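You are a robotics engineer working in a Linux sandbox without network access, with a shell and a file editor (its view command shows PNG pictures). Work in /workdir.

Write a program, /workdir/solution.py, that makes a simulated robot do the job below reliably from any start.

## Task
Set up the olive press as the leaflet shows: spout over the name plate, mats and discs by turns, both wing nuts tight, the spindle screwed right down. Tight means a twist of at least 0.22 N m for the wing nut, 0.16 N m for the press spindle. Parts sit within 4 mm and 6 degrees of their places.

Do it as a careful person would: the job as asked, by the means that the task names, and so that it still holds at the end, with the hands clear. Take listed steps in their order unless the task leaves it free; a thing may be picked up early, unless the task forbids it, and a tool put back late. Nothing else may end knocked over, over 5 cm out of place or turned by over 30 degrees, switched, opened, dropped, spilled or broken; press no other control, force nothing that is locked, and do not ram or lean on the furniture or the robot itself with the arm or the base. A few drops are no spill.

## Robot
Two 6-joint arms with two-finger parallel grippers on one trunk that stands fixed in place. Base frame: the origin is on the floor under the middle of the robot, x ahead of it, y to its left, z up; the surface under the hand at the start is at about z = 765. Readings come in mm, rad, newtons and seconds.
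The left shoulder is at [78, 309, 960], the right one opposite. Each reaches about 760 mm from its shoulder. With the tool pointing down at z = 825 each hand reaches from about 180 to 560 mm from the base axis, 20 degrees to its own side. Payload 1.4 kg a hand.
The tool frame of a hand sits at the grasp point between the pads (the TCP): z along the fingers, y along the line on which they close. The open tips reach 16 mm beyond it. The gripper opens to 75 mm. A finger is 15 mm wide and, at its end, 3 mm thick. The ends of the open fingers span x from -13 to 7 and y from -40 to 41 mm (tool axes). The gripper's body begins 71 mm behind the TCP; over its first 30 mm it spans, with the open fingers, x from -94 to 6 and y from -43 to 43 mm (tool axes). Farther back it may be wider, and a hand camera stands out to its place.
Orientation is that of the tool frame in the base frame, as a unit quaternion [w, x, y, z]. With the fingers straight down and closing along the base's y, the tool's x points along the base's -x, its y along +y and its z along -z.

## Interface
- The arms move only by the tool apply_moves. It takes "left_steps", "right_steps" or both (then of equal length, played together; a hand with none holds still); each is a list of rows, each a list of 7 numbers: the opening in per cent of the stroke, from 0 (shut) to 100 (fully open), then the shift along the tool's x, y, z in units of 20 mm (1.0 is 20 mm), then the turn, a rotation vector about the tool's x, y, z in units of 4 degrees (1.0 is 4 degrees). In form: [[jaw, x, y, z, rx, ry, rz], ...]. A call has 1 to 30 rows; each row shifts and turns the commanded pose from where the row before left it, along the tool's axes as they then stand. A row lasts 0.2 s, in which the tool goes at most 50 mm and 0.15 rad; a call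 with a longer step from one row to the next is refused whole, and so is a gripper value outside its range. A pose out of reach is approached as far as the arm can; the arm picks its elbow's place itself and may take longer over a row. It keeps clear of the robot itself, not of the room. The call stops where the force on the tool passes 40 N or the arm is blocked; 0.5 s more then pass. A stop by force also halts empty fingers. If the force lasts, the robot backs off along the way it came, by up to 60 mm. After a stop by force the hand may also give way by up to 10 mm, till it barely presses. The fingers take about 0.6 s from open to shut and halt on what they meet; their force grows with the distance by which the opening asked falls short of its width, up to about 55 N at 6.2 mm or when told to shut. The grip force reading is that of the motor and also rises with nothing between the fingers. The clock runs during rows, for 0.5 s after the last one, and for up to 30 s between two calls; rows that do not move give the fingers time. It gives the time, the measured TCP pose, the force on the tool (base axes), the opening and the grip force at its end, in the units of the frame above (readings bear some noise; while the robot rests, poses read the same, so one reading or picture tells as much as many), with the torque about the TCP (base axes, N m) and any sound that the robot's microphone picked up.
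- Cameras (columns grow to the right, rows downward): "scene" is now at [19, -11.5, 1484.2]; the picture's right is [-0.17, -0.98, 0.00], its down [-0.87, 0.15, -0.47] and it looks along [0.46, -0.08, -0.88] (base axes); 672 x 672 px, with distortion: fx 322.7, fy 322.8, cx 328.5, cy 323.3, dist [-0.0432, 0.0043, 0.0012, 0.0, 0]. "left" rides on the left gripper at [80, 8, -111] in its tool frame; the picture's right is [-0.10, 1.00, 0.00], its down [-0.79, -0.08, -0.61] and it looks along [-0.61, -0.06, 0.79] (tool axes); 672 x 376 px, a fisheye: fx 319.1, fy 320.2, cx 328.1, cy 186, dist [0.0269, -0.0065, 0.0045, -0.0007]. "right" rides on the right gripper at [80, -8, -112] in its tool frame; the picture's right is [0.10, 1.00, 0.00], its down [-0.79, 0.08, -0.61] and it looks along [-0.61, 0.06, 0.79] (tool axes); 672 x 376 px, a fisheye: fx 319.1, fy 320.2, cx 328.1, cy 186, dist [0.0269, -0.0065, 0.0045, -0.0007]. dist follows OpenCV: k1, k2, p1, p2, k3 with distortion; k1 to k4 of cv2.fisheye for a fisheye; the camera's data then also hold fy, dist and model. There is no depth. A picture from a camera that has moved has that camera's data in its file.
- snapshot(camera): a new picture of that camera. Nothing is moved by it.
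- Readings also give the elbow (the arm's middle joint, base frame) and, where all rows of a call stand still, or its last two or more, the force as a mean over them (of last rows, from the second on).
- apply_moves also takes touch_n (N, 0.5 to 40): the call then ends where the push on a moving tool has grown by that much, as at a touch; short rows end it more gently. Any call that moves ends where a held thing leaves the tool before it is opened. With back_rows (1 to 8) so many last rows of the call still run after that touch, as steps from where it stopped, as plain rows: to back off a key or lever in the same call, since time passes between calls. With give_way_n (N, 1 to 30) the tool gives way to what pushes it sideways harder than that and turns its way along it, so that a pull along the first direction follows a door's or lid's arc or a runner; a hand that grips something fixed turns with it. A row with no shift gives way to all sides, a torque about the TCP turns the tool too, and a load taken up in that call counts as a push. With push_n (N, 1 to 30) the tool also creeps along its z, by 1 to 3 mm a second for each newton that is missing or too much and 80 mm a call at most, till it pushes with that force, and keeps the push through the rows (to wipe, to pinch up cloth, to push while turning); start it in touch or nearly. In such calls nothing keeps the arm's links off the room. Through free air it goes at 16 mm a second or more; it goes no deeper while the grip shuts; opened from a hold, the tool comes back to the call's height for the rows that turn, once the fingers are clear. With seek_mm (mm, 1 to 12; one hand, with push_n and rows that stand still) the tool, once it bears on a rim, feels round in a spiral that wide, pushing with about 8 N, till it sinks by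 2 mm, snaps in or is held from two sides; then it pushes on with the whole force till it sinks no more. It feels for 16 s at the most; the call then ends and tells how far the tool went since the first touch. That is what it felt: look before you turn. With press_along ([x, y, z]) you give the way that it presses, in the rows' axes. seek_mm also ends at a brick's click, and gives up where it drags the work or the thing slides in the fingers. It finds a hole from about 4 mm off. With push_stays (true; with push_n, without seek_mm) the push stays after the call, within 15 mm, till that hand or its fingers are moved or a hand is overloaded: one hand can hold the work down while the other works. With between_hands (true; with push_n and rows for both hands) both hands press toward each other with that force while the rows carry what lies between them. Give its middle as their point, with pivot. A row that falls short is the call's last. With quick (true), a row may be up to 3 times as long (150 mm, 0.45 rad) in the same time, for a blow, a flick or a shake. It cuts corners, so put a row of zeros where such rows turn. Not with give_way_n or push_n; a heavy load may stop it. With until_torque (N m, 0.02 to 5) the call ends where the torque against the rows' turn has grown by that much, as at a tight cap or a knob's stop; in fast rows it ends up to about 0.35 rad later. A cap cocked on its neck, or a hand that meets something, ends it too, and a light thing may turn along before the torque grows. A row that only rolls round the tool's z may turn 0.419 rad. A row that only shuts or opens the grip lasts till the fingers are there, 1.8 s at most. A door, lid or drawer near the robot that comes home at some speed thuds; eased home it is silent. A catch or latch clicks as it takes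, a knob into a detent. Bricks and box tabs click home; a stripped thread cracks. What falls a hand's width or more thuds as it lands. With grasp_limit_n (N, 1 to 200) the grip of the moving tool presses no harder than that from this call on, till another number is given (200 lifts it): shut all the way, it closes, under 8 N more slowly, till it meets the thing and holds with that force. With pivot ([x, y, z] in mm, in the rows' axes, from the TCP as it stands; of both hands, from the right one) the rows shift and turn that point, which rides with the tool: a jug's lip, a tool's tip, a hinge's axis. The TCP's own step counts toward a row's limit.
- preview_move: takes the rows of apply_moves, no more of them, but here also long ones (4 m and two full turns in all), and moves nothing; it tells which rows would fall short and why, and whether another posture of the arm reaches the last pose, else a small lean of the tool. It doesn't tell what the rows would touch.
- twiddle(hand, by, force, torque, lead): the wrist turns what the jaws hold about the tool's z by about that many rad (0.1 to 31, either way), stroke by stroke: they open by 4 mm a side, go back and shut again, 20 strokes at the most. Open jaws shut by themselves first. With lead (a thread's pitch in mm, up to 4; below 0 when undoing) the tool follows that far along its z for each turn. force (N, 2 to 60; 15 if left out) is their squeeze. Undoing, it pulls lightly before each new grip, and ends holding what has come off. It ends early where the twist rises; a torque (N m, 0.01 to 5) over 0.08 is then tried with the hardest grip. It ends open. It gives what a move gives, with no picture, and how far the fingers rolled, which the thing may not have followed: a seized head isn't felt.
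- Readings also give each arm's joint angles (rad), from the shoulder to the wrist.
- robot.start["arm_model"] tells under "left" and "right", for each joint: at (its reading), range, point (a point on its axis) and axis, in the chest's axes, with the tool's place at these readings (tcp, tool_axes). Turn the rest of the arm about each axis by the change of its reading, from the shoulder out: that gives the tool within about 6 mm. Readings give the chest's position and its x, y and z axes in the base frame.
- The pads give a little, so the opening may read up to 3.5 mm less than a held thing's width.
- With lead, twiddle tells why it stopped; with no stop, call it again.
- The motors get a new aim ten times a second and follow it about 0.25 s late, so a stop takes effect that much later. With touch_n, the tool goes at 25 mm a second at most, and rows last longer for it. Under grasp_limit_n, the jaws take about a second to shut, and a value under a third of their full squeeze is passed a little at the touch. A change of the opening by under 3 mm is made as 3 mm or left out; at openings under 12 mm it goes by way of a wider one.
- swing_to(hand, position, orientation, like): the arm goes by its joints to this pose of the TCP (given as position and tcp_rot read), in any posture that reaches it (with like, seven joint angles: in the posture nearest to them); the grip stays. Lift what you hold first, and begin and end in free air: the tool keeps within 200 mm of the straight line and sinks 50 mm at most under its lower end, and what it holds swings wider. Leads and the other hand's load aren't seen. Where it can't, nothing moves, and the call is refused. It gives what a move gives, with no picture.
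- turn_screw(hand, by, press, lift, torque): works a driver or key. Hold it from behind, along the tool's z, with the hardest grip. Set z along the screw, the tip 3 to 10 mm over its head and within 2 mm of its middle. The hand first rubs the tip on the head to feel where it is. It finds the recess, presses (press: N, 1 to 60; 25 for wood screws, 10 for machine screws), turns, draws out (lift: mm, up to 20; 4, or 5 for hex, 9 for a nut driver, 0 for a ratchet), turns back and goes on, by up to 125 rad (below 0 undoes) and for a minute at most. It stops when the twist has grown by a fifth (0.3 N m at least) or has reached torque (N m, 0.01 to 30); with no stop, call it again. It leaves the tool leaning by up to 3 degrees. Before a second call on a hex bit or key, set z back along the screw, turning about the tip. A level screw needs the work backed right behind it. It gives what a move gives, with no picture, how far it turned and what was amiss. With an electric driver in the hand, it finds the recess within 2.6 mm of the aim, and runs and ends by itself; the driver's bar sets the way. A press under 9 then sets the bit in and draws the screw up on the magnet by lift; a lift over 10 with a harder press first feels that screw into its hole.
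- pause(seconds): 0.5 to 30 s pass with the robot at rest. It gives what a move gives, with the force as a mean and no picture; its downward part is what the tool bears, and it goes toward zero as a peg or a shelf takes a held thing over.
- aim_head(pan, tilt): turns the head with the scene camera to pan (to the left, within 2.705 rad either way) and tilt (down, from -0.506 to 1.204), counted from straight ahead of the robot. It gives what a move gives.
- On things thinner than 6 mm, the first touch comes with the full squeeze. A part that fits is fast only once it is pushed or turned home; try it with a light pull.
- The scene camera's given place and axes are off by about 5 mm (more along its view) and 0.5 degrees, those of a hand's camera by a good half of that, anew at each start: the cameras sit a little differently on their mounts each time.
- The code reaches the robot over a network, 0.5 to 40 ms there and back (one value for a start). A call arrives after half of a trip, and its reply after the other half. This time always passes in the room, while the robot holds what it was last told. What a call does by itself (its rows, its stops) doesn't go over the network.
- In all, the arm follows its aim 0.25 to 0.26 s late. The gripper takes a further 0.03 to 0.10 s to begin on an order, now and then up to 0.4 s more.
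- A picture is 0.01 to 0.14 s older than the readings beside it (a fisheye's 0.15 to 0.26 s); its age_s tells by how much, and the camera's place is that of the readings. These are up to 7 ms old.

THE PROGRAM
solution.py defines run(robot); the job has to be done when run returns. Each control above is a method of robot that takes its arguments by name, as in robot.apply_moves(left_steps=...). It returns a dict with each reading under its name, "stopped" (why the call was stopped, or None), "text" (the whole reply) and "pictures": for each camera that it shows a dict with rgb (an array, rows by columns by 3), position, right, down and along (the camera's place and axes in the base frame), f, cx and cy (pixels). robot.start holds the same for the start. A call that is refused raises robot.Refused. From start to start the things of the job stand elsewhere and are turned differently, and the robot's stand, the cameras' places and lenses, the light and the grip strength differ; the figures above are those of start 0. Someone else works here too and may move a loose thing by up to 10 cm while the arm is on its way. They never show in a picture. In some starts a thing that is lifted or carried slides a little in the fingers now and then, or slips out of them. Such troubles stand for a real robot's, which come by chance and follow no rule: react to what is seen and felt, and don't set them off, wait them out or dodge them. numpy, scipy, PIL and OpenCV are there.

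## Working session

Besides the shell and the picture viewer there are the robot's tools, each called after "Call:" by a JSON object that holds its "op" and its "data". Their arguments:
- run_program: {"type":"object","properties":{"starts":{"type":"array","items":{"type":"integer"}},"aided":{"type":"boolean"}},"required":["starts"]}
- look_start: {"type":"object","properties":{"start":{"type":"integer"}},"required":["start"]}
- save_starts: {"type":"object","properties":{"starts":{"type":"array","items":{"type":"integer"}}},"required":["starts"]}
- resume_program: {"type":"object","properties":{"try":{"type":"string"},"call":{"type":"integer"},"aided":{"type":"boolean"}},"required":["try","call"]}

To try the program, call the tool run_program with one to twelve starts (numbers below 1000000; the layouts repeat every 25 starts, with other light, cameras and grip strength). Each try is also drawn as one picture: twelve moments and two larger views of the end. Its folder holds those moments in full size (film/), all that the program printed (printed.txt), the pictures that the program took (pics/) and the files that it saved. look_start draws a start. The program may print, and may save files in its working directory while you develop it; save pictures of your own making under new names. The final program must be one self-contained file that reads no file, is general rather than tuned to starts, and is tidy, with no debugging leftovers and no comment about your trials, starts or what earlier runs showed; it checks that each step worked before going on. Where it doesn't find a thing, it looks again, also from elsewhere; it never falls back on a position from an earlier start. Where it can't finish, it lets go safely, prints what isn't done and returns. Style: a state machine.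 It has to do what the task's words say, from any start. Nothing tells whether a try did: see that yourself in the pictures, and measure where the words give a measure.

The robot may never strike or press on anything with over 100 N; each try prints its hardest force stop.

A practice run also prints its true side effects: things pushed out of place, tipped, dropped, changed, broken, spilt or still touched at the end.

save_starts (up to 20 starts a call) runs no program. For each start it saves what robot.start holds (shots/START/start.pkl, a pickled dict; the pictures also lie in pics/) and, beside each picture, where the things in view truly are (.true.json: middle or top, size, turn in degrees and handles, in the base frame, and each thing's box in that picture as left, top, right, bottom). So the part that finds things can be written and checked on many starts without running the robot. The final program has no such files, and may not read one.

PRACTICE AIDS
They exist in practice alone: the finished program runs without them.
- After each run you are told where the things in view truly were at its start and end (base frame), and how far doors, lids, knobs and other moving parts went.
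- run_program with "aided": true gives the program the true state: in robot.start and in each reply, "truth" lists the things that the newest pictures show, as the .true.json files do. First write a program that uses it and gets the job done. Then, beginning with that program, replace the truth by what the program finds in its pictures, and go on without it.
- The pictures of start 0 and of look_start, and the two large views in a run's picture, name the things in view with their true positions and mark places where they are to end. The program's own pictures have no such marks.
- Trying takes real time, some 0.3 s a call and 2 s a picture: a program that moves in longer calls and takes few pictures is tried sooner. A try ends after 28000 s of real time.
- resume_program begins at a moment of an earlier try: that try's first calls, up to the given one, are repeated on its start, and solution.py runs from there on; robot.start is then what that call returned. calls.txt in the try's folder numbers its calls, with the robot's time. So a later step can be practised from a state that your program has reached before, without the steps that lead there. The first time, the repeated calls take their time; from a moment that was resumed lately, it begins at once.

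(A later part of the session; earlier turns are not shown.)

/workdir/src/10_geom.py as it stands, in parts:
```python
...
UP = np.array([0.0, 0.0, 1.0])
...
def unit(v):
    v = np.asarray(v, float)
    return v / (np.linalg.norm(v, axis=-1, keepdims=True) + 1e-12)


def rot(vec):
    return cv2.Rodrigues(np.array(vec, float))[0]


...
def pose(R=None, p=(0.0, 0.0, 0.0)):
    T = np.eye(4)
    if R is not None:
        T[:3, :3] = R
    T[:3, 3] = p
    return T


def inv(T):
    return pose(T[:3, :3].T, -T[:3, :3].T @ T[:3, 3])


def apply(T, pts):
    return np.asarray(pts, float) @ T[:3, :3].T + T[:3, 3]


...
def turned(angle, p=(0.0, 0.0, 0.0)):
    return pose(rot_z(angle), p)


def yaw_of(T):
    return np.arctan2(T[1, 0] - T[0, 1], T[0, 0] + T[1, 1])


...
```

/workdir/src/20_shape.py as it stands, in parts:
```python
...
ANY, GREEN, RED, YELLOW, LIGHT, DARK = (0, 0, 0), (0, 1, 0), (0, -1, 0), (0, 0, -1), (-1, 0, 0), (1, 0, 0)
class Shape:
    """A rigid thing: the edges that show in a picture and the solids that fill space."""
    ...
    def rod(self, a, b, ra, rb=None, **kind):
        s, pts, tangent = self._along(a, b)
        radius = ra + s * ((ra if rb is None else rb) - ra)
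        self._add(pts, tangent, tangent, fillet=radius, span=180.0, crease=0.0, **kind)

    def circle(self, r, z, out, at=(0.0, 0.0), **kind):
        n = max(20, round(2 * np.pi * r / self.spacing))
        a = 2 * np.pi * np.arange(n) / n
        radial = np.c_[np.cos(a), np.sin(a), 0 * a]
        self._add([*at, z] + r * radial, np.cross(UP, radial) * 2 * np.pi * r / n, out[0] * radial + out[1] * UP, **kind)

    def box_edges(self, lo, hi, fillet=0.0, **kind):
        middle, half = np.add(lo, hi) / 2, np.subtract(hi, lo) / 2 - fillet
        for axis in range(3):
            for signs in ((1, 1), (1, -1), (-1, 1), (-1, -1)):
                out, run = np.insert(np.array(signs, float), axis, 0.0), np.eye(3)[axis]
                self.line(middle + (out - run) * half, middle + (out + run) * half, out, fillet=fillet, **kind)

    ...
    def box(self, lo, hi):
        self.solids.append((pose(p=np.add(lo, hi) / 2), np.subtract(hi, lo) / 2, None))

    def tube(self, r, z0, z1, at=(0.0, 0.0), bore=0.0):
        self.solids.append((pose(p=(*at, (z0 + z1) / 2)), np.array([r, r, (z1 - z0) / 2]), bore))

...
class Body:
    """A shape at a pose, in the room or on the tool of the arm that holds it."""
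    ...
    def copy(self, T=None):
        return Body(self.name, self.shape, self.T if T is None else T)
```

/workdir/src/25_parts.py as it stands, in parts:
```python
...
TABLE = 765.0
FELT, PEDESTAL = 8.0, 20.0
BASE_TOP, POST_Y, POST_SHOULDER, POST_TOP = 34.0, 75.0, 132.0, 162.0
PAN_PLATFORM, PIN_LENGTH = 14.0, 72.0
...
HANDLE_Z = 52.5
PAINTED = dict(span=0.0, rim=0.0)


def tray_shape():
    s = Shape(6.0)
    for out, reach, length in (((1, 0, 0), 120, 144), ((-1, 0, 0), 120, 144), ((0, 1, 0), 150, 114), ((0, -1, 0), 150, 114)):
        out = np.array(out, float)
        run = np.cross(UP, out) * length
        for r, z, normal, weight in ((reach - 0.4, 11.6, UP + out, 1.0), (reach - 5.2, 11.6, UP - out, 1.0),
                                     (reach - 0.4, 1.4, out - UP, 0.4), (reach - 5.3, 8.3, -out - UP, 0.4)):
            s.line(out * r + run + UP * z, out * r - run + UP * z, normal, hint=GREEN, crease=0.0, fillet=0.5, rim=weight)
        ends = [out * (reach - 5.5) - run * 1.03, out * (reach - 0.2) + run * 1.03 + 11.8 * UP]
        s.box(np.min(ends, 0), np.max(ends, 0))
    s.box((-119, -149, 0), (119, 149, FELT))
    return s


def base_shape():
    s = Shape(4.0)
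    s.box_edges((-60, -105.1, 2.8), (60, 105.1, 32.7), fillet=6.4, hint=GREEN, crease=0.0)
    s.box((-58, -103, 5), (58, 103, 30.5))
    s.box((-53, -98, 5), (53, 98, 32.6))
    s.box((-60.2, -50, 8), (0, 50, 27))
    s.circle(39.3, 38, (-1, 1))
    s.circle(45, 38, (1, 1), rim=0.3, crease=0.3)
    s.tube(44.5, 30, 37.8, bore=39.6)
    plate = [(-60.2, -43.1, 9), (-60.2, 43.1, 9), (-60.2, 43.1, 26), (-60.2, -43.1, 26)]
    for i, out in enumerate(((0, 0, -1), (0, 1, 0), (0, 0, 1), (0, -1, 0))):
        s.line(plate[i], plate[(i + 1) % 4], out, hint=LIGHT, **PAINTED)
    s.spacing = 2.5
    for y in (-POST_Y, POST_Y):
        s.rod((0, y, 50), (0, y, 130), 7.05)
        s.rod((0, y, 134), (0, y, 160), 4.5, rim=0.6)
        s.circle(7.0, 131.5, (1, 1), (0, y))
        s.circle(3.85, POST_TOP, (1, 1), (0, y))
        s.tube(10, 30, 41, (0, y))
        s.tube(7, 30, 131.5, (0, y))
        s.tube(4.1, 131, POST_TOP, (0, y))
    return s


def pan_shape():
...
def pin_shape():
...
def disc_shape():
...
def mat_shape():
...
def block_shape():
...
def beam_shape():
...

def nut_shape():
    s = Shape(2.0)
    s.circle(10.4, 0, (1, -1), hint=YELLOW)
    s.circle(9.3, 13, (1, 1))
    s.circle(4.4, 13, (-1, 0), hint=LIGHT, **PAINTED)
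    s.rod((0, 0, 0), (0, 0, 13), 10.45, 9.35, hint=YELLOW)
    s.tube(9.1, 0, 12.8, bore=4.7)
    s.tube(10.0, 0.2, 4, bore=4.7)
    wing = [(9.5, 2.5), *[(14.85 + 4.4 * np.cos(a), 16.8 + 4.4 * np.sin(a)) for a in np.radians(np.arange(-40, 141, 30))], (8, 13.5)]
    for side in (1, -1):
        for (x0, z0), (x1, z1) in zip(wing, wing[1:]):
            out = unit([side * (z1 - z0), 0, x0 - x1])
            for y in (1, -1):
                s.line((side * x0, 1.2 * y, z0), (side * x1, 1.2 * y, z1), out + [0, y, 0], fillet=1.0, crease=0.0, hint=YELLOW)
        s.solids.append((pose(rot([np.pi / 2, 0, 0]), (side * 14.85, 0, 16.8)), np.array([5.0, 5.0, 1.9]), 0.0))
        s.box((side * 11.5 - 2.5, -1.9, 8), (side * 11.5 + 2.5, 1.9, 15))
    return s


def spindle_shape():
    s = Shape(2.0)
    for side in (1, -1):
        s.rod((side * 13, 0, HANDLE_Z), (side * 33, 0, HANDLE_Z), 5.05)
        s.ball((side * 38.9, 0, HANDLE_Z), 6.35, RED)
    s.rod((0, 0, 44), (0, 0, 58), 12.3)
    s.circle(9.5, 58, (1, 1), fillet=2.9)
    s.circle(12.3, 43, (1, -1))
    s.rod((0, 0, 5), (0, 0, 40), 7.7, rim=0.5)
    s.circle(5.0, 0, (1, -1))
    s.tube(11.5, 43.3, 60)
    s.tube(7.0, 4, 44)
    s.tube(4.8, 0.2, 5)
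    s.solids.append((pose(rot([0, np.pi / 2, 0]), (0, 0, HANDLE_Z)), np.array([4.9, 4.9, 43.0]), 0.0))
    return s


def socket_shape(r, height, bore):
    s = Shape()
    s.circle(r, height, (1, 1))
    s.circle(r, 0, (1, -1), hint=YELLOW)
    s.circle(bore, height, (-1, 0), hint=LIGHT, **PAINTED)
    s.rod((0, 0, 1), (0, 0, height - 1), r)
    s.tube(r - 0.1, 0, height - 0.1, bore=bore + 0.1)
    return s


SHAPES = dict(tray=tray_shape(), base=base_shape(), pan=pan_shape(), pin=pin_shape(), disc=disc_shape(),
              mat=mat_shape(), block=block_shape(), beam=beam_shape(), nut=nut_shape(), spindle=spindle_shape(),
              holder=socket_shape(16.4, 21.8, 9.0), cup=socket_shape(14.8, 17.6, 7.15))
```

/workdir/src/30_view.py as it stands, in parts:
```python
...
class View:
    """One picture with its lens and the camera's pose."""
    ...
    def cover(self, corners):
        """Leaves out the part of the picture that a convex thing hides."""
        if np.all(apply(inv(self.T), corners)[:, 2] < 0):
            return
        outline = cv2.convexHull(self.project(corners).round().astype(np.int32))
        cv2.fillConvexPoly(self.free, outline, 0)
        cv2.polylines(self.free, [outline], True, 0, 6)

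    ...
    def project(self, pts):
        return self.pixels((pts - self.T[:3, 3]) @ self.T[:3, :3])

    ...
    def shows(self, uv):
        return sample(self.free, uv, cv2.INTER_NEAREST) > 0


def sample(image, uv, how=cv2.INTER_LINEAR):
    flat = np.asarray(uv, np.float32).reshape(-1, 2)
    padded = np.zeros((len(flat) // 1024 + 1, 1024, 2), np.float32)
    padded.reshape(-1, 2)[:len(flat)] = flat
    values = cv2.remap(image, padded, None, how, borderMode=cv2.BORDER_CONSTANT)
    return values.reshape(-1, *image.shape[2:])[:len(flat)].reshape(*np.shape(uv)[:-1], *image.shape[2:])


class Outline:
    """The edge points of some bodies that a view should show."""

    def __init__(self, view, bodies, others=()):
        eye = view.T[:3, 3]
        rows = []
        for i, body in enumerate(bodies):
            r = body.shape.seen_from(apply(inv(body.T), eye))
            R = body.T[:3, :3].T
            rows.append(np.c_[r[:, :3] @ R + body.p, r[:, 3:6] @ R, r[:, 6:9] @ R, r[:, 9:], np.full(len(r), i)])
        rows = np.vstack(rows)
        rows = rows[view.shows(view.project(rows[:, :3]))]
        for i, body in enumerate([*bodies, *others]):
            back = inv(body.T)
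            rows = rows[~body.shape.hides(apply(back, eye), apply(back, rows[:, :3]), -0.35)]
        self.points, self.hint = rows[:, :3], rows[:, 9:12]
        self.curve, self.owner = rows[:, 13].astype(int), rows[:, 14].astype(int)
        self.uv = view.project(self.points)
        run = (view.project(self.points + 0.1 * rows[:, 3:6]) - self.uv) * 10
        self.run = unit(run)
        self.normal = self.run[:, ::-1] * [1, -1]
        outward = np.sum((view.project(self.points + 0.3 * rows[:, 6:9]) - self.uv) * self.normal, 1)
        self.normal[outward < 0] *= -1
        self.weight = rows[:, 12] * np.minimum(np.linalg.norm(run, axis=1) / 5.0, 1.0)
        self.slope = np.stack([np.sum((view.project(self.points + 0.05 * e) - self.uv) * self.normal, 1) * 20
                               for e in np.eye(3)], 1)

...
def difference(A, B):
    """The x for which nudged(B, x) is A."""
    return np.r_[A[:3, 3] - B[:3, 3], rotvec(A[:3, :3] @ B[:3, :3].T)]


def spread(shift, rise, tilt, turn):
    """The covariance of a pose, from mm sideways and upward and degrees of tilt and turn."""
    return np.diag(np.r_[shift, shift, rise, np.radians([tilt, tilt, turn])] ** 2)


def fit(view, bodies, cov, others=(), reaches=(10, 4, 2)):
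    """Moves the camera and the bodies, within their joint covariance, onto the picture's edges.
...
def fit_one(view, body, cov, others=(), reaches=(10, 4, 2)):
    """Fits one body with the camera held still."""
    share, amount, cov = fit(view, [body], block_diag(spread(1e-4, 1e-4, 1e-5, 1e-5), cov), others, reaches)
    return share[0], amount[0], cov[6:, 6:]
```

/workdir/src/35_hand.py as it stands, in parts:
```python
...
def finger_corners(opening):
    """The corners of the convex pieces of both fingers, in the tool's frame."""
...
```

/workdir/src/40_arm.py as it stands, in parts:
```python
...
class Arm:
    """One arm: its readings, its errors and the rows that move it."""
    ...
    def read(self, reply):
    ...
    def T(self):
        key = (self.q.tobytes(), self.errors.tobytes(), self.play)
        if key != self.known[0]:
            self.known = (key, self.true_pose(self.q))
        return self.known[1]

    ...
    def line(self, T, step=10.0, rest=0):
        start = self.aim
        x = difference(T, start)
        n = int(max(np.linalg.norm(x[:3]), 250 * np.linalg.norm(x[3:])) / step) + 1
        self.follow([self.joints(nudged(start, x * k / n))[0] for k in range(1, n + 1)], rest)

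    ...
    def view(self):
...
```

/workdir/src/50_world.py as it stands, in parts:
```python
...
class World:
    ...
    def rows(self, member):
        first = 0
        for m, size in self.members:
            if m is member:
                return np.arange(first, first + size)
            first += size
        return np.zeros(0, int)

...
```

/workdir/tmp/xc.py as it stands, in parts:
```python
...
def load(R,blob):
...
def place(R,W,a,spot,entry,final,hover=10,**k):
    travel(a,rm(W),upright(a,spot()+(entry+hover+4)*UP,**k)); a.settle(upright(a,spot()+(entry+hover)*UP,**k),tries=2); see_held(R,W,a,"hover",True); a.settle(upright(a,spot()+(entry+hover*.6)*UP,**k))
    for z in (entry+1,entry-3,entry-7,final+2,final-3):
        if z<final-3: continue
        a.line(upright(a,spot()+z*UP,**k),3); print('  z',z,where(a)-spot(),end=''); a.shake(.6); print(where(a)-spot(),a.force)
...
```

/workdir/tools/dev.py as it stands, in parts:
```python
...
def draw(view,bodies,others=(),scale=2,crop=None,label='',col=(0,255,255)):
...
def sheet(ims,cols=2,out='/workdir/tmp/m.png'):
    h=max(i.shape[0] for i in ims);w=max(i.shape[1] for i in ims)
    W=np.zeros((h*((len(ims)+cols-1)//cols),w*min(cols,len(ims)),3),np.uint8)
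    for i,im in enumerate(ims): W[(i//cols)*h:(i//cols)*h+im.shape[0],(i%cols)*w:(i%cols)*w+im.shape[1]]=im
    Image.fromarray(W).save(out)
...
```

View /workdir/tmp/m.png

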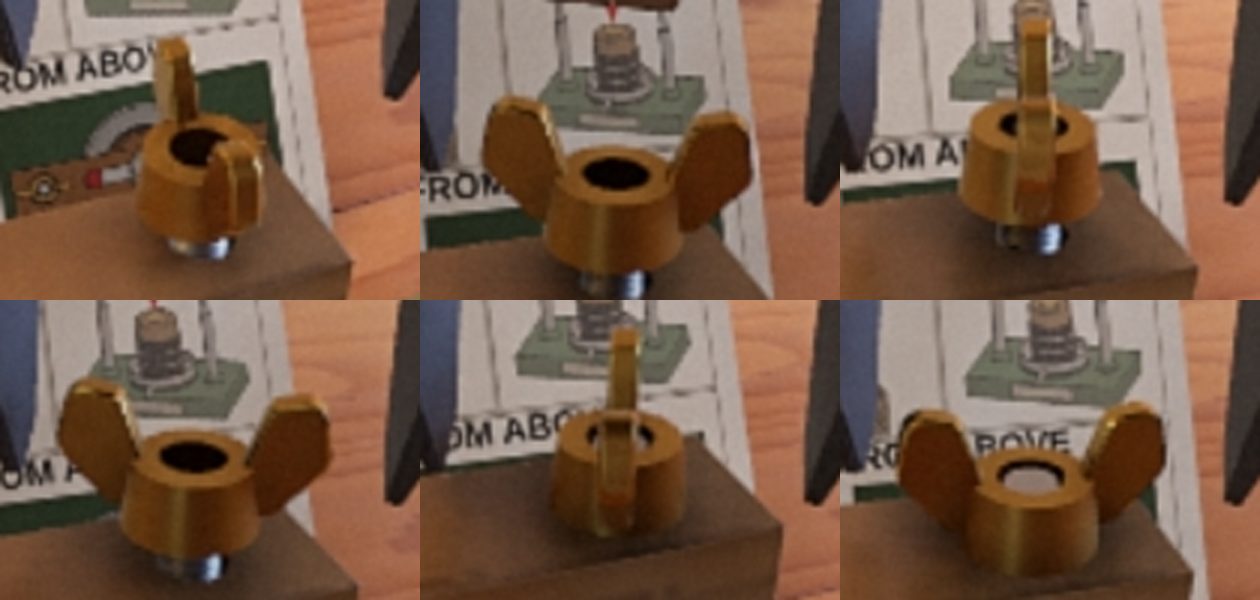

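```bash
cd /workdir && cat > tmp/v3.py <<'E'
exec(open('/workdir/tools/dev.py').read())
L=pickle.load(open('/workdir/runs/014_start10/log.pkl','rb'))
cov,M=pickle.load(open('runs/014_start10/state274.pkl','rb'))
a=Arm.__new__(Arm); a.__dict__.update(M[0][1],held=None,known=(None,None))
def get(i):
    d=L[i]; a.read(d['last']); v=View(d['pic']); v.T=a.T@a.mount
    for c in finger_corners(a.opening): v.cover(apply(a.T,c))
    t=[t for t in d['truth'] if t['name']=='wing nut'][0]
    z=925.4-(i-11)*8.4/23.5
    return v,Body('nut',SHAPES['nut'],turned(np.radians(t['yaw']),[511,-135,z]))
if __name__=='__main__':
  ims=[]
  for i in(12,14,34,13,33,11):
    v,b=get(i); T=b.T.copy(); s=fit_one(v,b,spread(1,1,.1,3),reaches=(6,4,3,2))[:2]; print(i,s,difference(b.T,T)*[1,1,1,57,57,57])
    if len(ims)<3:
        X,Z=np.meshgrid(np.arange(-24,24,.1),np.arange(26,-8,-.1)); near=np.sign(apply(inv(b.T),v.T[:3,3])[1])
        im=sample(v.rgb,v.project(apply(b.T,np.stack([X,0*X,Z],-1))),cv2.INTER_CUBIC).clip(0,255).astype(np.uint8)
        im[60::50,::3]=255; im[10::50,::3]=255; im[::3,40::50]=255
        o=Outline(v,[b]); e=apply(inv(b.T),v.T[:3,3]); P=apply(inv(b.T),o.points); P=P-(P-e)*(P[:,1:2]/(P[:,1:2]-e[1]))
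        for p in P: cv2.circle(im,(int((p[0]+24)*10),int((26-p[2])*10)),2,(0,255,255),-1)
        ims.append(im)
    else: ims.append(draw(v,[b],scale=4,crop=(v.project(b.p+10*UP),42)))
  sheet(ims,3)
E
python3 - <<'E'
s=open('/workdir/src/25_parts.py').read()
a=s.index('def nut_shape'); b=s.index('def spindle_shape')
s=s[:a]+'''def nut_shape():
    s = Shape(2.0)
    s.circle(10.45, 0, (1, -1), hint=YELLOW)
    s.circle(8.7, 11, (1, 1), hint=YELLOW, crease=0.0)
    s.circle(4.9, 11, (-1, 0), hint=YELLOW, **PAINTED)
    s.rod((0, 0, 0), (0, 0, 11), 10.45, 8.7, hint=YELLOW)
    s.tube(8.6, 0, 10.9, bore=5.0)
    s.tube(9.7, 0.2, 4, bore=5.0)
    wing = [(10.0, 4.0), (17.3, 10.2), (19.6, 15.3), (18.7, 20.3), (15.0, 21.2), (12.0, 19.2), (8.6, 11.5)]
    for side in (1, -1):
        for (x0, z0), (x1, z1) in zip(wing, wing[1:]):
            out = unit([side * (z1 - z0), 0, x0 - x1])
            for y in (1, -1):
                s.line((side * x0, 1.3 * y, z0), (side * x1, 1.3 * y, z1), out + [0, y, 0], fillet=0.8, crease=0.0, hint=YELLOW)
            s.line((side * x1, -1.3, z1), (side * x1, 1.3, z1), (side * (x1 - 15), 0, z1 - 15), fillet=0.8, span=27.0, crease=0.0, hint=YELLOW)
        s.solids.append((pose(rot([np.pi / 2, 0, 0]), (side * 15.3, 0, 16.6)), np.array([4.7, 4.7, 1.9]), 0.0))
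        s.box((side * 12 - 3, -1.9, 8), (side * 12 + 3, 1.9, 13))
    return s


'''+s[b:]
s=s.replace("s.rod((0, y, 134), (0, y, 160), 4.5, rim=0.6)","s.rod((0, y, 134), (0, y, 160), 4.1, rim=0.6)").replace("= 34.0, 75.0","= 32.5, 75.0")
open('/workdir/src/25_parts.py','w').write(s)
E
python3 tmp/v3.py
```

```text
12 (np.float64(0.5114904549872484), np.float64(70.31893661710751)) [-0.98 -0.16  0.14  0.   -0.    0.53]
14 (np.float64(0.4486203903082258), np.float64(71.36534698696208)) [-1.29 -0.38 -0.18  0.    0.    1.51]
34 (np.float64(0.47107237038327576), np.float64(69.72415219592772)) [-1.35 -1.93 -0.69 -0.   -0.01  1.17]
13 (np.float64(0.595437165808541), np.float64(61.603948058738325)) [-1.87  0.06  0.29 -0.   -0.01  0.04]
33 (np.float64(0.5452524606508996), np.float64(61.11898540886387)) [-1.76 -1.19 -0.05 -0.   -0.   -0.43]
11 (np.float64(0.4575212266947641), np.float64(57.47910957377378)) [-1.1  -0.58  0.31  0.   -0.    1.49]
```

View /workdir/tmp/m.png

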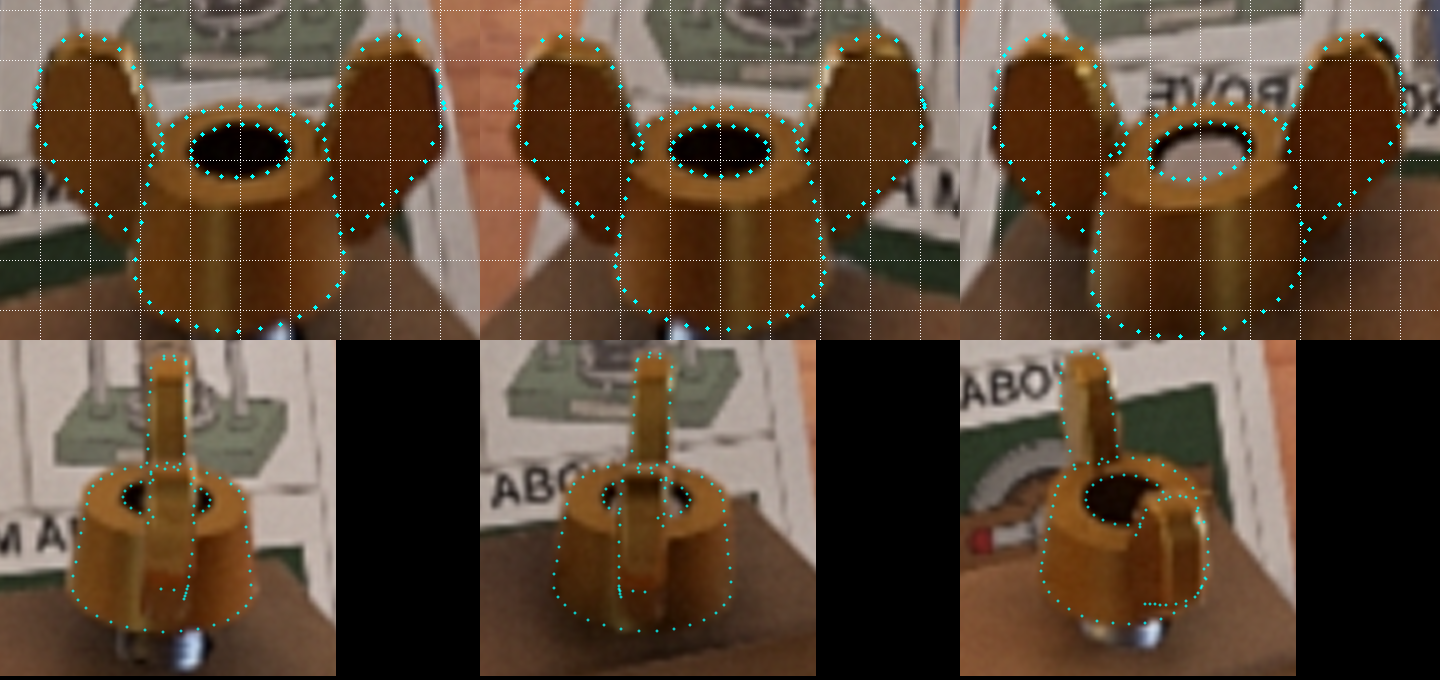

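```bash
cd /workdir && sed -i 's/wing = \[(10.0, 4.0).*/wing = [(10.0, 2.8), (17.3, 9.8), (19.7, 15.3), (18.7, 20.6), (15.0, 21.2), (12.2, 19.2), (8.6, 11.5)]/' src/25_parts.py && cat > tmp/v4.py <<'E'
exec(open('/workdir/tools/dev.py').read())
def ortho(d,z,right,x0,x1,y0,y1,res=.3):
    v=View(d['pic']); v.T=d['T']; T=sorted([T for n,T in d['bodies'] if n=='tray'],key=lambda T:T[1,3])[0 if right else 1]
    X,Y=np.meshgrid(np.arange(x0,x1,res),np.arange(y1,y0,-res))
    im=sample(v.rgb,v.project(apply(T,np.stack([X,Y,0*X+z],-1))),cv2.INTER_CUBIC).clip(0,255).astype(np.uint8)
    for x in range(x0,x1,10): im[::4,int((x-x0)/res)]=0
    for y in range(y1,y0,-10): im[int((y1-y)/res),::4]=0
    cv2.putText(im,f'x {x0}..{x1} y {y1}..{y0} z{z}',(3,14),0,.5,(255,0,0),1); return im
L=pickle.load(open('runs/019_start37/log.pkl','rb'))
ims=[ortho(L[1],16,1,-70,70,-140,-60),ortho(L[2],16,1,-70,70,-140,-60)]
L=pickle.load(open('runs/012_start10/log.pkl','rb')); print([(i,d.get('tag')) for i,d in enumerate(L) if str(d.get('tag')).startswith('pre')])
s=Shape(); s.circle(19,20,(1,1)); s.circle(19,8,(1,-1)); s.circle(5,26,(1,1)); s.circle(5,20,(1,-1))
for i in(21,25):
    d=L[i]; v=View(d['pic']); v.T=d['T']; T=sorted([T for n,T in d['bodies'] if n=='tray'],key=lambda T:T[1,3])[1]
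    B=[Body('p',s,T@pose(p=(x,y,0))) for x,y in((65,-5),(65,95),(-35,5),(-35,100))]
    ims.append(draw(v,B,scale=1)[56:])
s=Shape(8)
for a,b in(((-210,-96,0),(210,-96,0)),((-210,-96,0),(-210,0,265)),((210,-96,0),(210,0,265)),((-210,0,265),(210,0,265)),((210,96,0),(210,0,265))): s.line(a,b,UP,**PAINTED)
L=pickle.load(open('runs/019_start36/log.pkl','rb'))
for i in(2,3):
    d=L[i]; v=View(d['pic']); v.T=d['T']; ims.append(draw(v,[Body('l',s,turned(np.radians(-93),[708,-84,765]))],scale=1)[:320])
sheet(ims,2)
E
python3 tmp/v4.py
```

```text
[(5, 'pre pan'), (9, 'pre pin'), (13, 'pre mat'), (17, 'pre disc'), (21, 'pre mat'), (25, 'pre disc'), (29, 'pre mat'), (33, 'pre block')]
```

View /workdir/tmp/m.png

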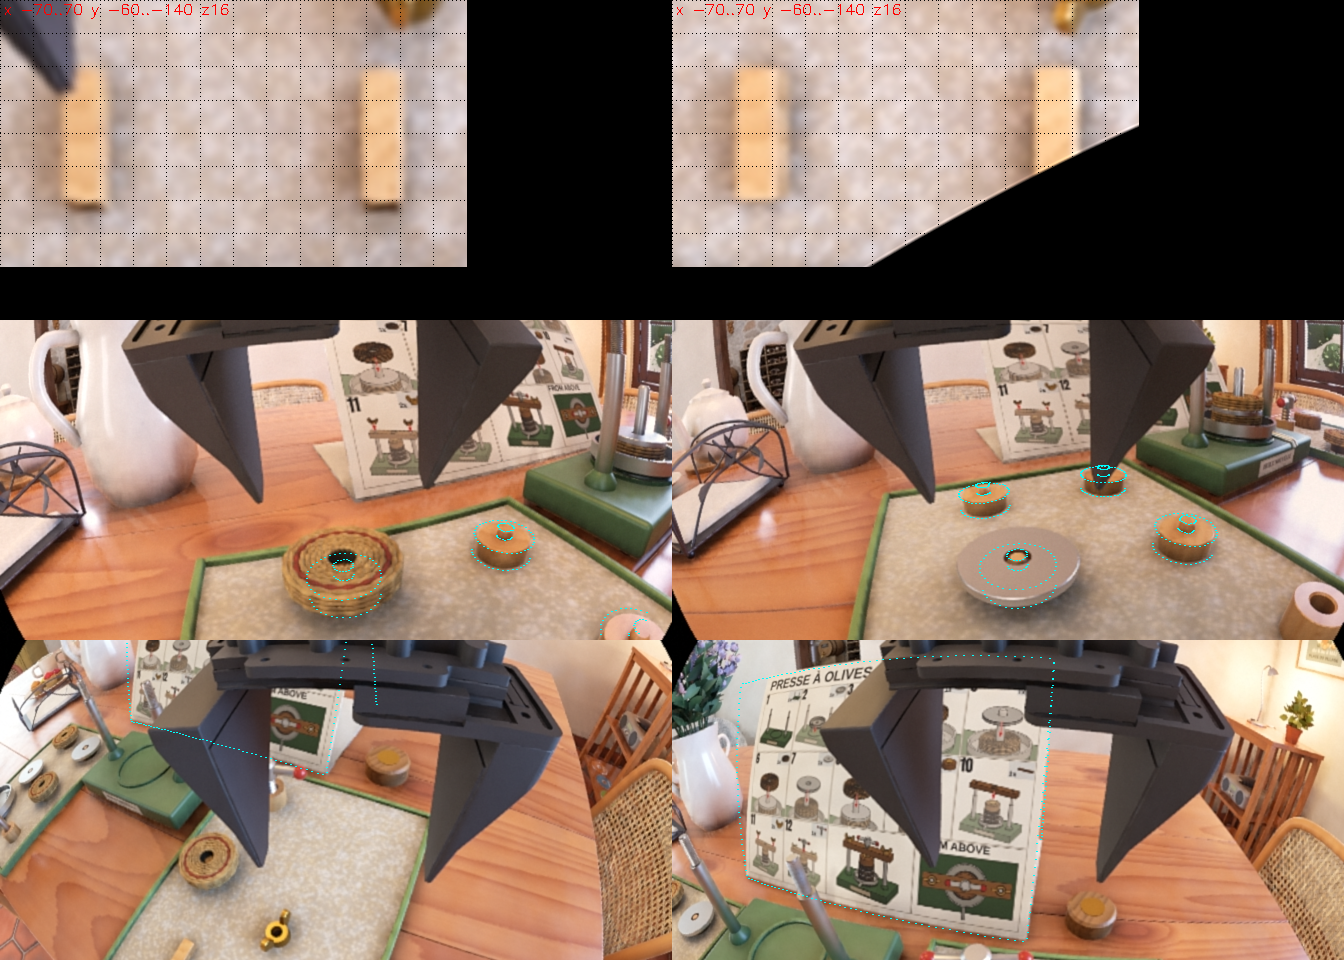

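```bash
cd /workdir && python3 - <<'E'
s=open('/workdir/src/25_parts.py').read()
s=s.replace('''def tray_shape():
    s = Shape(6.0)''','''def tray_shape(pedestals=(), sockets=(), rails=()):
    s = Shape(6.0)''')
s=s.replace('''    s.box((-119, -149, 0), (119, 149, FELT))
    return s
''','''    s.box((-119, -149, 0), (119, 149, FELT))
    s.spacing = 4.0
    for at in pedestals:
        s.circle(18, PEDESTAL, (1, 1), at, **UNSEEN)
        s.tube(17.8, 0, PEDESTAL - 0.2, at)
        s.tube(4.5, 0, PEDESTAL + 4, at)
    for at, r, top, bore in sockets:
        s.circle(r, top, (1, 1), at)
        s.circle(r, FELT, (1, -1), at, hint=YELLOW)
        s.circle(bore, top, (-1, 0), at, hint=LIGHT, **PAINTED)
        s.rod((*at, FELT + 1), (*at, top - 1), r)
        s.tube(r - 0.1, 0, top - 0.1, at, bore + 0.1)
    for x, y in rails:
        s.box_edges((x - 6, y - 20, FELT), (x + 6, y + 20, 16), hint=YELLOW, crease=0.0)
        s.box((x - 5.8, y - 19.8, 0), (x + 5.8, y + 19.8, 15.8))
    return s


def leaflet_shape():
    s = Shape(8.0)
    top = np.array([192.0, 0.0, 264.0])
    side = np.array([0.0, 210.0, 0.0])
    for a, b, out in ((-side, side, -top), (top - side, top + side, top), (side, top + side, side), (-side, top - side, -side)):
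        s.line(a, b, out, **PAINTED)
    s.solids.append((pose(rot([0, np.arctan2(top[0], top[2]), 0]), top / 2 + [2, 0, 0]), np.array([1.5, 209, np.linalg.norm(top) / 2]), None))
    return s
''')
s=s.replace("PAINTED = dict(span=0.0, rim=0.0)","PAINTED, UNSEEN = dict(span=0.0, rim=0.0), dict(rim=0.0, crease=0.0)")
a=s.index('def socket_shape')
s=s[:a]+'''TRAYS = (tray_shape([(65, -5), (65, 95), (-35, 5), (-35, 100)], [((70, -95), 14.8, 25.6, 7.15)]),
         tray_shape([(-70, -5)], [((-60, 100), 16.4, 29.8, 9.0)], [(-45, -100), (45, -100)]))
SHAPES = dict(tray=tray_shape(), leaflet=leaflet_shape(), base=base_shape(), pan=pan_shape(), pin=pin_shape(), disc=disc_shape(),
              mat=mat_shape(), block=block_shape(), beam=beam_shape(), nut=nut_shape(), spindle=spindle_shape())
'''
open('/workdir/src/25_parts.py','w').write(s)
E
cat > src/32_search.py <<'E'


# ------------------------------------------------------------------ searching a picture

HINTS = np.array([ANY, GREEN, RED, YELLOW, LIGHT], float)
DIRECTIONS, CELLS = 16, 56


class EdgeMaps:
    """For each colour hint and direction, how well each pixel's neighbourhood shows such an edge."""

    def __init__(self, view, slack):
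        self.view = view
        gain = 170.0 / (view.colour[..., :1] + 50.0)
        gx, gy = (cv2.Sobel(view.colour, -1, *axis, scale=0.25) * gain for axis in ((1, 0), (0, 1)))
        whole = np.sum(gx * gx + gy * gy, 2) + 1e-3
        self.maps = np.zeros((len(HINTS), DIRECTIONS, *whole.shape), np.uint8)
        disc = cv2.getStructuringElement(cv2.MORPH_ELLIPSE, (slack, slack))
        for k in range(DIRECTIONS):
            step = gx * np.float32(np.cos(2 * np.pi * k / DIRECTIONS)) + gy * np.float32(np.sin(2 * np.pi * k / DIRECTIONS))
            power = np.sum(step * step, 2)
            square = (power / whole) ** 3
            for i, hint in enumerate(HINTS):
                s = (1.3 * np.maximum(step @ hint.astype(np.float32), 0)) ** 2 if hint.any() else power
                near = cv2.dilate((square * 250 * s / (s + 22.0 ** 2)).astype(np.uint8), disc)
                self.maps[i, k] = (cv2.blur(near, (3, 3)) + 1) * view.free

    def best_shift(self, body, span):
        """The score and the pose of the body's best match within a square about its place."""
        o = Outline(self.view, [body], whole=True)
        total = np.cumsum(o.weight)
        chosen = np.searchsorted(total, (np.arange(48) + 0.5) / 48 * total[-1])
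        hint = np.argmax(np.all(o.hint[chosen, None] == HINTS, 2), 1)
        way = np.round(np.arctan2(*o.normal[chosen].T[::-1]) * DIRECTIONS / (2 * np.pi)).astype(int) % DIRECTIONS
        knots, cells = np.linspace(-0.5, 0.5, 4), np.linspace(-0.5, 0.5, CELLS)
        blend = (np.vander(cells, 4) @ np.linalg.inv(np.vander(knots))).astype(np.float32)
        shifts = span * np.stack(np.meshgrid(knots, knots, [0.0], indexing="ij"), -1)[:, :, 0]
        uv = self.view.project(o.points[chosen, None, None] + shifts).astype(np.float32) + 0.5
        height, width = self.view.free.shape
        u, v = (np.clip(blend @ uv[..., i] @ blend.T, 0, n - 1).astype(np.int32) for i, n in enumerate((width, height)))
        hits = self.maps.take(v * width + u + ((hint * DIRECTIONS + way) * height * width).astype(np.int32)[:, None, None])
        score = hits.sum(0, np.int32) / (250.0 * (0.7 * np.maximum(np.count_nonzero(hits, 0), 24) + 0.3 * 48))
        i, j = np.unravel_index(score.argmax(), score.shape)
        return score[i, j], pose(p=(span * cells[i], span * cells[j], 0)) @ body.T

    def candidates(self, body, stances, centres, span, most):
        """The best few poses of a body in any of these stances near any of these places."""
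        found = [self.best_shift(body.copy(pose(p=centre) @ stance), span) for centre in centres for stance in stances]
        kept = []
        for _, T in sorted(found, key=lambda f: -f[0]):
            if len(kept) < most and sum(np.linalg.norm(T[:3, 3] - other[:3, 3]) < 25 for other in kept) < 3:
                kept.append(T)
        return kept


def tiles(lo, hi, span):
    xs, ys = ((a + b) / 2 + span * (np.arange(n) - (n - 1) / 2) for a, b in zip(lo, hi) for n in [int((b - a) / span) + 1])
    return [np.array([x, y, TABLE]) for x in xs for y in ys]


def headings(first, last, step, rest=np.eye(4)):
    return [turned(np.radians(a)) @ rest for a in np.arange(first, last, step)]
E
python3 - <<'E'
s=open('/workdir/src/30_view.py').read()
s=s.replace("def __init__(self, view, bodies, others=()):","def __init__(self, view, bodies, others=(), whole=False):")
s=s.replace("rows = rows[view.shows(view.project(rows[:, :3]))]","rows = rows[whole | view.shows(view.project(rows[:, :3]))]")
open('/workdir/src/30_view.py','w').write(s)
E
cat >> tools/dev.py <<'E'
U6=np.array([1,1,1,57.3,57.3,57.3])
NAMES={'press part tray':'tray','olive press base':'base','oil pan':'pan','centre pin':'pin','steel disc':'disc','filled olive mat':'mat','pressing block':'block','cross beam':'beam','wing nut':'nut','press spindle':'spindle','olive press leaflet':'leaflet'}
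E
cat > tmp/s1.py <<'E'
exec(open('/workdir/tools/dev.py').read())
ims=[]
for f in sorted(glob.glob('runs/019_*/log.pkl')):
    d=pickle.load(open(f,'rb'))[0]; v=View(d['pic']); t0=time.time(); E=EdgeMaps(v,5); B=[]; print(f)
    for k,st,n in(('base',headings(-60,61,6),1),('tray',headings(-135,45,4),2),('leaflet',headings(-30,31,3),1)):
        b=Body(k,SHAPES[k],np.eye(4)); C=E.candidates(b,st,tiles((250,-550),(800,550),300),300,9); out=[]
        for T in C:
            c=b.copy(T); s,a,_=fit_one(v,c,spread(8,6,.5,3),reaches=(6,4,3,2)); out.append((s,a,c))
        out.sort(key=lambda o:-o[0]); K=[]
        for o in out:
            if all(np.linalg.norm(o[2].p-p[2].p)>15 for p in K): K.append(o)
        print('  ',k,[(round(float(s),2),int(a),c.p.round().astype(int).tolist(),round(np.degrees(yaw_of(c.T)))) for s,a,c in K[:n+1]],[(t['centre'][:2],t['yaw']) for t in d['truth'] if NAMES.get(t['name'])==k and k!='tray']); B+=[o[2] for o in K[:n]]
    ims.append(draw(v,B,scale=1)[100:420,130:520])
print(time.time()-t0); sheet(ims[:6],3)
E
python3 tmp/s1.py
```

```text
runs/019_start25/log.pkl
   base [(0.66, 108, [510, -52, 765], 0), (0.35, 96, [699, 64, 766], -1)] [([511.0, -60.0], -90.0)]
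   tray [(0.73, 109, [441, 211, 765], -88), (0.71, 108, [431, -300, 761], -91), (0.37, 106, [459, -269, 764], -1)] []
   leaflet [(0.6, 108, [611, -40, 760], -1), (0.52, 108, [596, -50, 763], 1)] []
runs/019_start26/log.pkl
   base [(0.71, 126, [510, -59, 766], 0), (0.36, 119, [689, 31, 769], 2)] [([511.0, -60.0], -90.0)]
   tray [(0.8, 122, [429, 198, 762], -91), (0.75, 116, [432, -307, 763], -91), (0.39, 116, [461, -276, 766], -1)] []
   leaflet [(0.62, 136, [599, -83, 765], 3), (0.51, 134, [620, -73, 758], -2)] []
runs/019_start28/log.pkl
   base [(0.67, 119, [510, -59, 769], 0), (0.34, 109, [689, -187, 765], 3)] [([511.0, -60.0], -90.0)]
   tray [(0.79, 116, [441, 193, 768], -91), (0.72, 109, [432, -309, 767], -91), (0.39, 114, [470, 163, 768], -1)] []
   leaflet [(0.75, 127, [598, -61, 762], 1), (0.54, 121, [582, -471, 775], -1)] []
runs/019_start29/log.pkl
   base [(0.71, 121, [510, -55, 769], 0), (0.36, 110, [689, 69, 764], 7)] [([511.0, -60.0], -90.0)]
   tray [(0.78, 123, [441, 195, 766], -89), (0.74, 116, [433, -305, 766], -91), (0.38, 121, [471, 165, 766], 0)] []
   leaflet [(0.62, 121, [612, -49, 762], 6), (0.47, 113, [614, -454, 768], 0)] []
runs/019_start30/log.pkl
   base [(0.71, 115, [551, -13, 765], 0), (0.35, 133, [395, 286, 763], 0)] [([545.0, -6.0], -90.0)]
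   tray [(0.8, 113, [487, 236, 762], -90), (0.71, 107, [486, -264, 763], -92), (0.36, 111, [513, 204, 765], -1)] []
   leaflet [(0.58, 114, [667, -11, 758], -10), (0.54, 114, [693, -16, 772], -11)] []
runs/019_start36/log.pkl
   base [(0.67, 102, [506, -47, 764], 0), (0.37, 93, [658, -195, 761], -3)] [([511.0, -60.0], -90.0)]
   tray [(0.74, 103, [417, 209, 764], -92), (0.56, 95, [429, -296, 760], -91), (0.35, 101, [446, 178, 763], -2)] []
   leaflet [(0.66, 105, [613, -60, 759], -3), (0.45, 104, [586, -323, 768], -5)] []
runs/019_start37/log.pkl
   base [(0.67, 124, [513, -63, 773], 0), (0.34, 145, [345, 247, 764], 2)] [([511.0, -60.0], -90.0)]
   tray [(0.78, 124, [436, 204, 770], -88), (0.63, 115, [434, -312, 770], -91), (0.38, 128, [409, 175, 766], 2)] []
   leaflet [(0.63, 131, [585, -56, 766], -2), (0.44, 123, [583, -475, 772], -4)] []
runs/019_start38/log.pkl
   base [(0.63, 99, [507, -64, 765], 0), (0.37, 91, [684, 30, 769], 4)] [([511.0, -60.0], -90.0)]
   tray [(0.69, 97, [429, 203, 758], -88), (0.47, 93, [430, -312, 763], -91), (0.34, 97, [454, 170, 765], 2)] []
   leaflet [(0.64, 102, [598, -83, 763], 4), (0.5, 102, [608, -67, 764], -2)] []
runs/019_start41/log.pkl
   base [(0.69, 126, [560, -6, 771], 1), (0.29, 141, [391, 260, 769], -1)] [([552.0, -14.0], -89.0)]
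   tray [(0.77, 120, [483, 251, 770], -91), (0.61, 115, [491, -251, 770], -91), (0.37, 118, [518, 223, 765], -1)] []
   leaflet [(0.68, 135, [648, -25, 769], 2), (0.47, 138, [639, 293, 777], -1)] []
runs/019_start44/log.pkl
   base [(0.67, 108, [504, -58, 762], 0), (0.36, 96, [669, -170, 763], -11)] [([511.0, -60.0], -90.0)]
   tray [(0.75, 112, [432, 196, 758], -95), (0.64, 103, [426, -306, 756], -92), (0.34, 110, [456, 162, 762], -5)] []
   leaflet [(0.59, 107, [629, -34, 772], -9), (0.52, 108, [594, -43, 755], -5)] []
runs/019_start45/log.pkl
   base [(0.68, 118, [508, -59, 765], 0), (0.35, 133, [350, 262, 760], -5)] [([511.0, -60.0], -90.0)]
   tray [(0.8, 115, [436, 203, 763], -94), (0.63, 109, [425, -306, 762], -91), (0.39, 115, [459, 169, 768], -4)] []
   leaflet [(0.71, 127, [595, -49, 757], 0), (0.49, 124, [566, -458, 773], -4)] []
runs/019_start46/log.pkl
   base [(0.69, 124, [515, -57, 774], 0), (0.34, 111, [696, 58, 765], 0)] [([511.0, -60.0], -90.0)]
   tray [(0.78, 125, [434, 199, 770], -92), (0.66, 119, [438, -306, 771], -91), (0.36, 122, [464, 168, 770], -2)] []
   leaflet [(0.69, 125, [602, -53, 768], 0), (0.43, 128, [599, 104, 769], 1)] []
2.087867259979248
```

View /workdir/tmp/m.png

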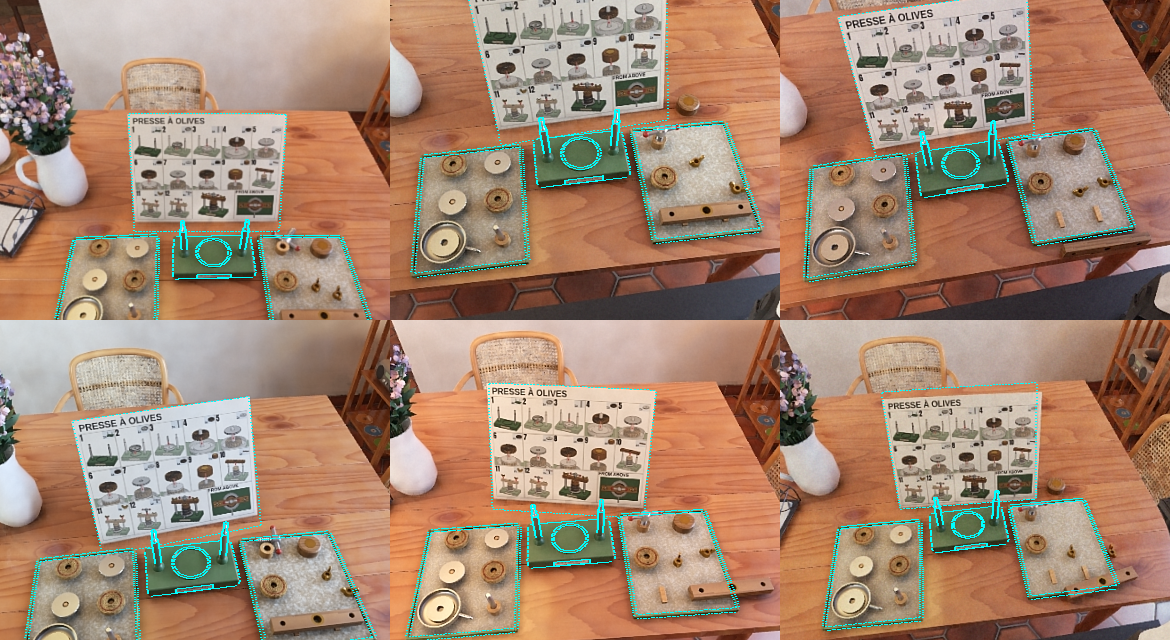

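```bash
cd /workdir && cat > tmp/s2.py <<'E'
exec(open('/workdir/tools/dev.py').read())
def leaf(x):
    s = Shape(8.0); top = np.array([x, 0.0, 265.0]); side = np.array([0.0, 210.0, 0.0])
    for a, b, out in ((-side, side, -top), (top - side, top + side, top), (side, top + side, side), (-side, top - side, -side)): s.line(a, b, out, hint=GREEN,**PAINTED)
    return s
for s,T in((36,turned(np.radians(-3),[708,-84,765])),(37,turned(np.radians(-2),[708,-57,765]))):
  L=pickle.load(open(f'runs/019_start{s}/log.pkl','rb')); v=View(L[0]['pic']); B=[Body(n,SHAPES[n],T) for n,T in L[6]['bodies']]
  T0=v.T.copy(); fit(v,B,block_diag(spread(6,8,.6,.6),*[spread(.3,.1,.01,.1)]*3),reaches=(8,5,3,2)); print(difference(v.T,T0)*U6)
  h=View(L[3]['pic']); h.T=L[3]['T']
  for x in(120,135,150,160,170,180):
    b=Body('l',leaf(x),T@pose(p=(-96,0,0))); c=b.copy(); print(x,np.array(fit_one(v,b,spread(3,.1,.01,1),reaches=(6,3,2))[:2]),b.p,np.array(fit_one(h,c,spread(3,.1,.01,1),reaches=(6,3,2))[:2]),c.p)
E
python3 tmp/s2.py
```

```text
[-0.95 -4.02 -1.41 -0.53 -0.37 -0.31]
120 [  0.45 101.16] [614.   -78.06 764.99] [  0.33 168.13] [613.58 -79.33 765.  ]
135 [  0.54 102.14] [613.48 -78.13 765.  ] [  0.34 170.09] [613.56 -79.14 765.  ]
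150 [  0.76 103.11] [613.12 -77.86 765.02] [  0.3  172.25] [612.34 -79.26 765.04]
160 [  0.6  104.07] [605.82 -76.58 764.99] [  0.26 174.52] [610.16 -80.18 765.01]
170 [  0.4  104.37] [613.17 -76.1  765.01] [  0.28 173.81] [613.59 -78.74 765.  ]
180 [  0.38 104.96] [613.48 -75.2  765.  ] [  0.28 175.55] [613.62 -78.64 765.  ]
[-6.13 -1.23 -9.79  0.07 -0.23  0.37]
120 [  0.42 125.  ] [612.59 -53.24 764.99] [  0.3  166.78] [612.85 -55.23 765.01]
135 [  0.51 126.19] [612.25 -53.43 765.  ] [  0.28 168.74] [612.66 -54.73 765.02]
150 [  0.72 127.37] [611.87 -53.41 765.04] [  0.27 170.61] [612.75 -54.29 765.02]
160 [  0.57 128.68] [602.8  -52.91 765.01] [  0.26 172.32] [612.97 -53.97 765.01]
170 [  0.38 128.91] [612.16 -50.9  765.  ] [  0.27 172.2 ] [612.92 -53.65 765.01]
180 [  0.36 129.66] [612.24 -50.12 765.  ] [  0.26 173.82] [612.96 -53.31 765.01]
```

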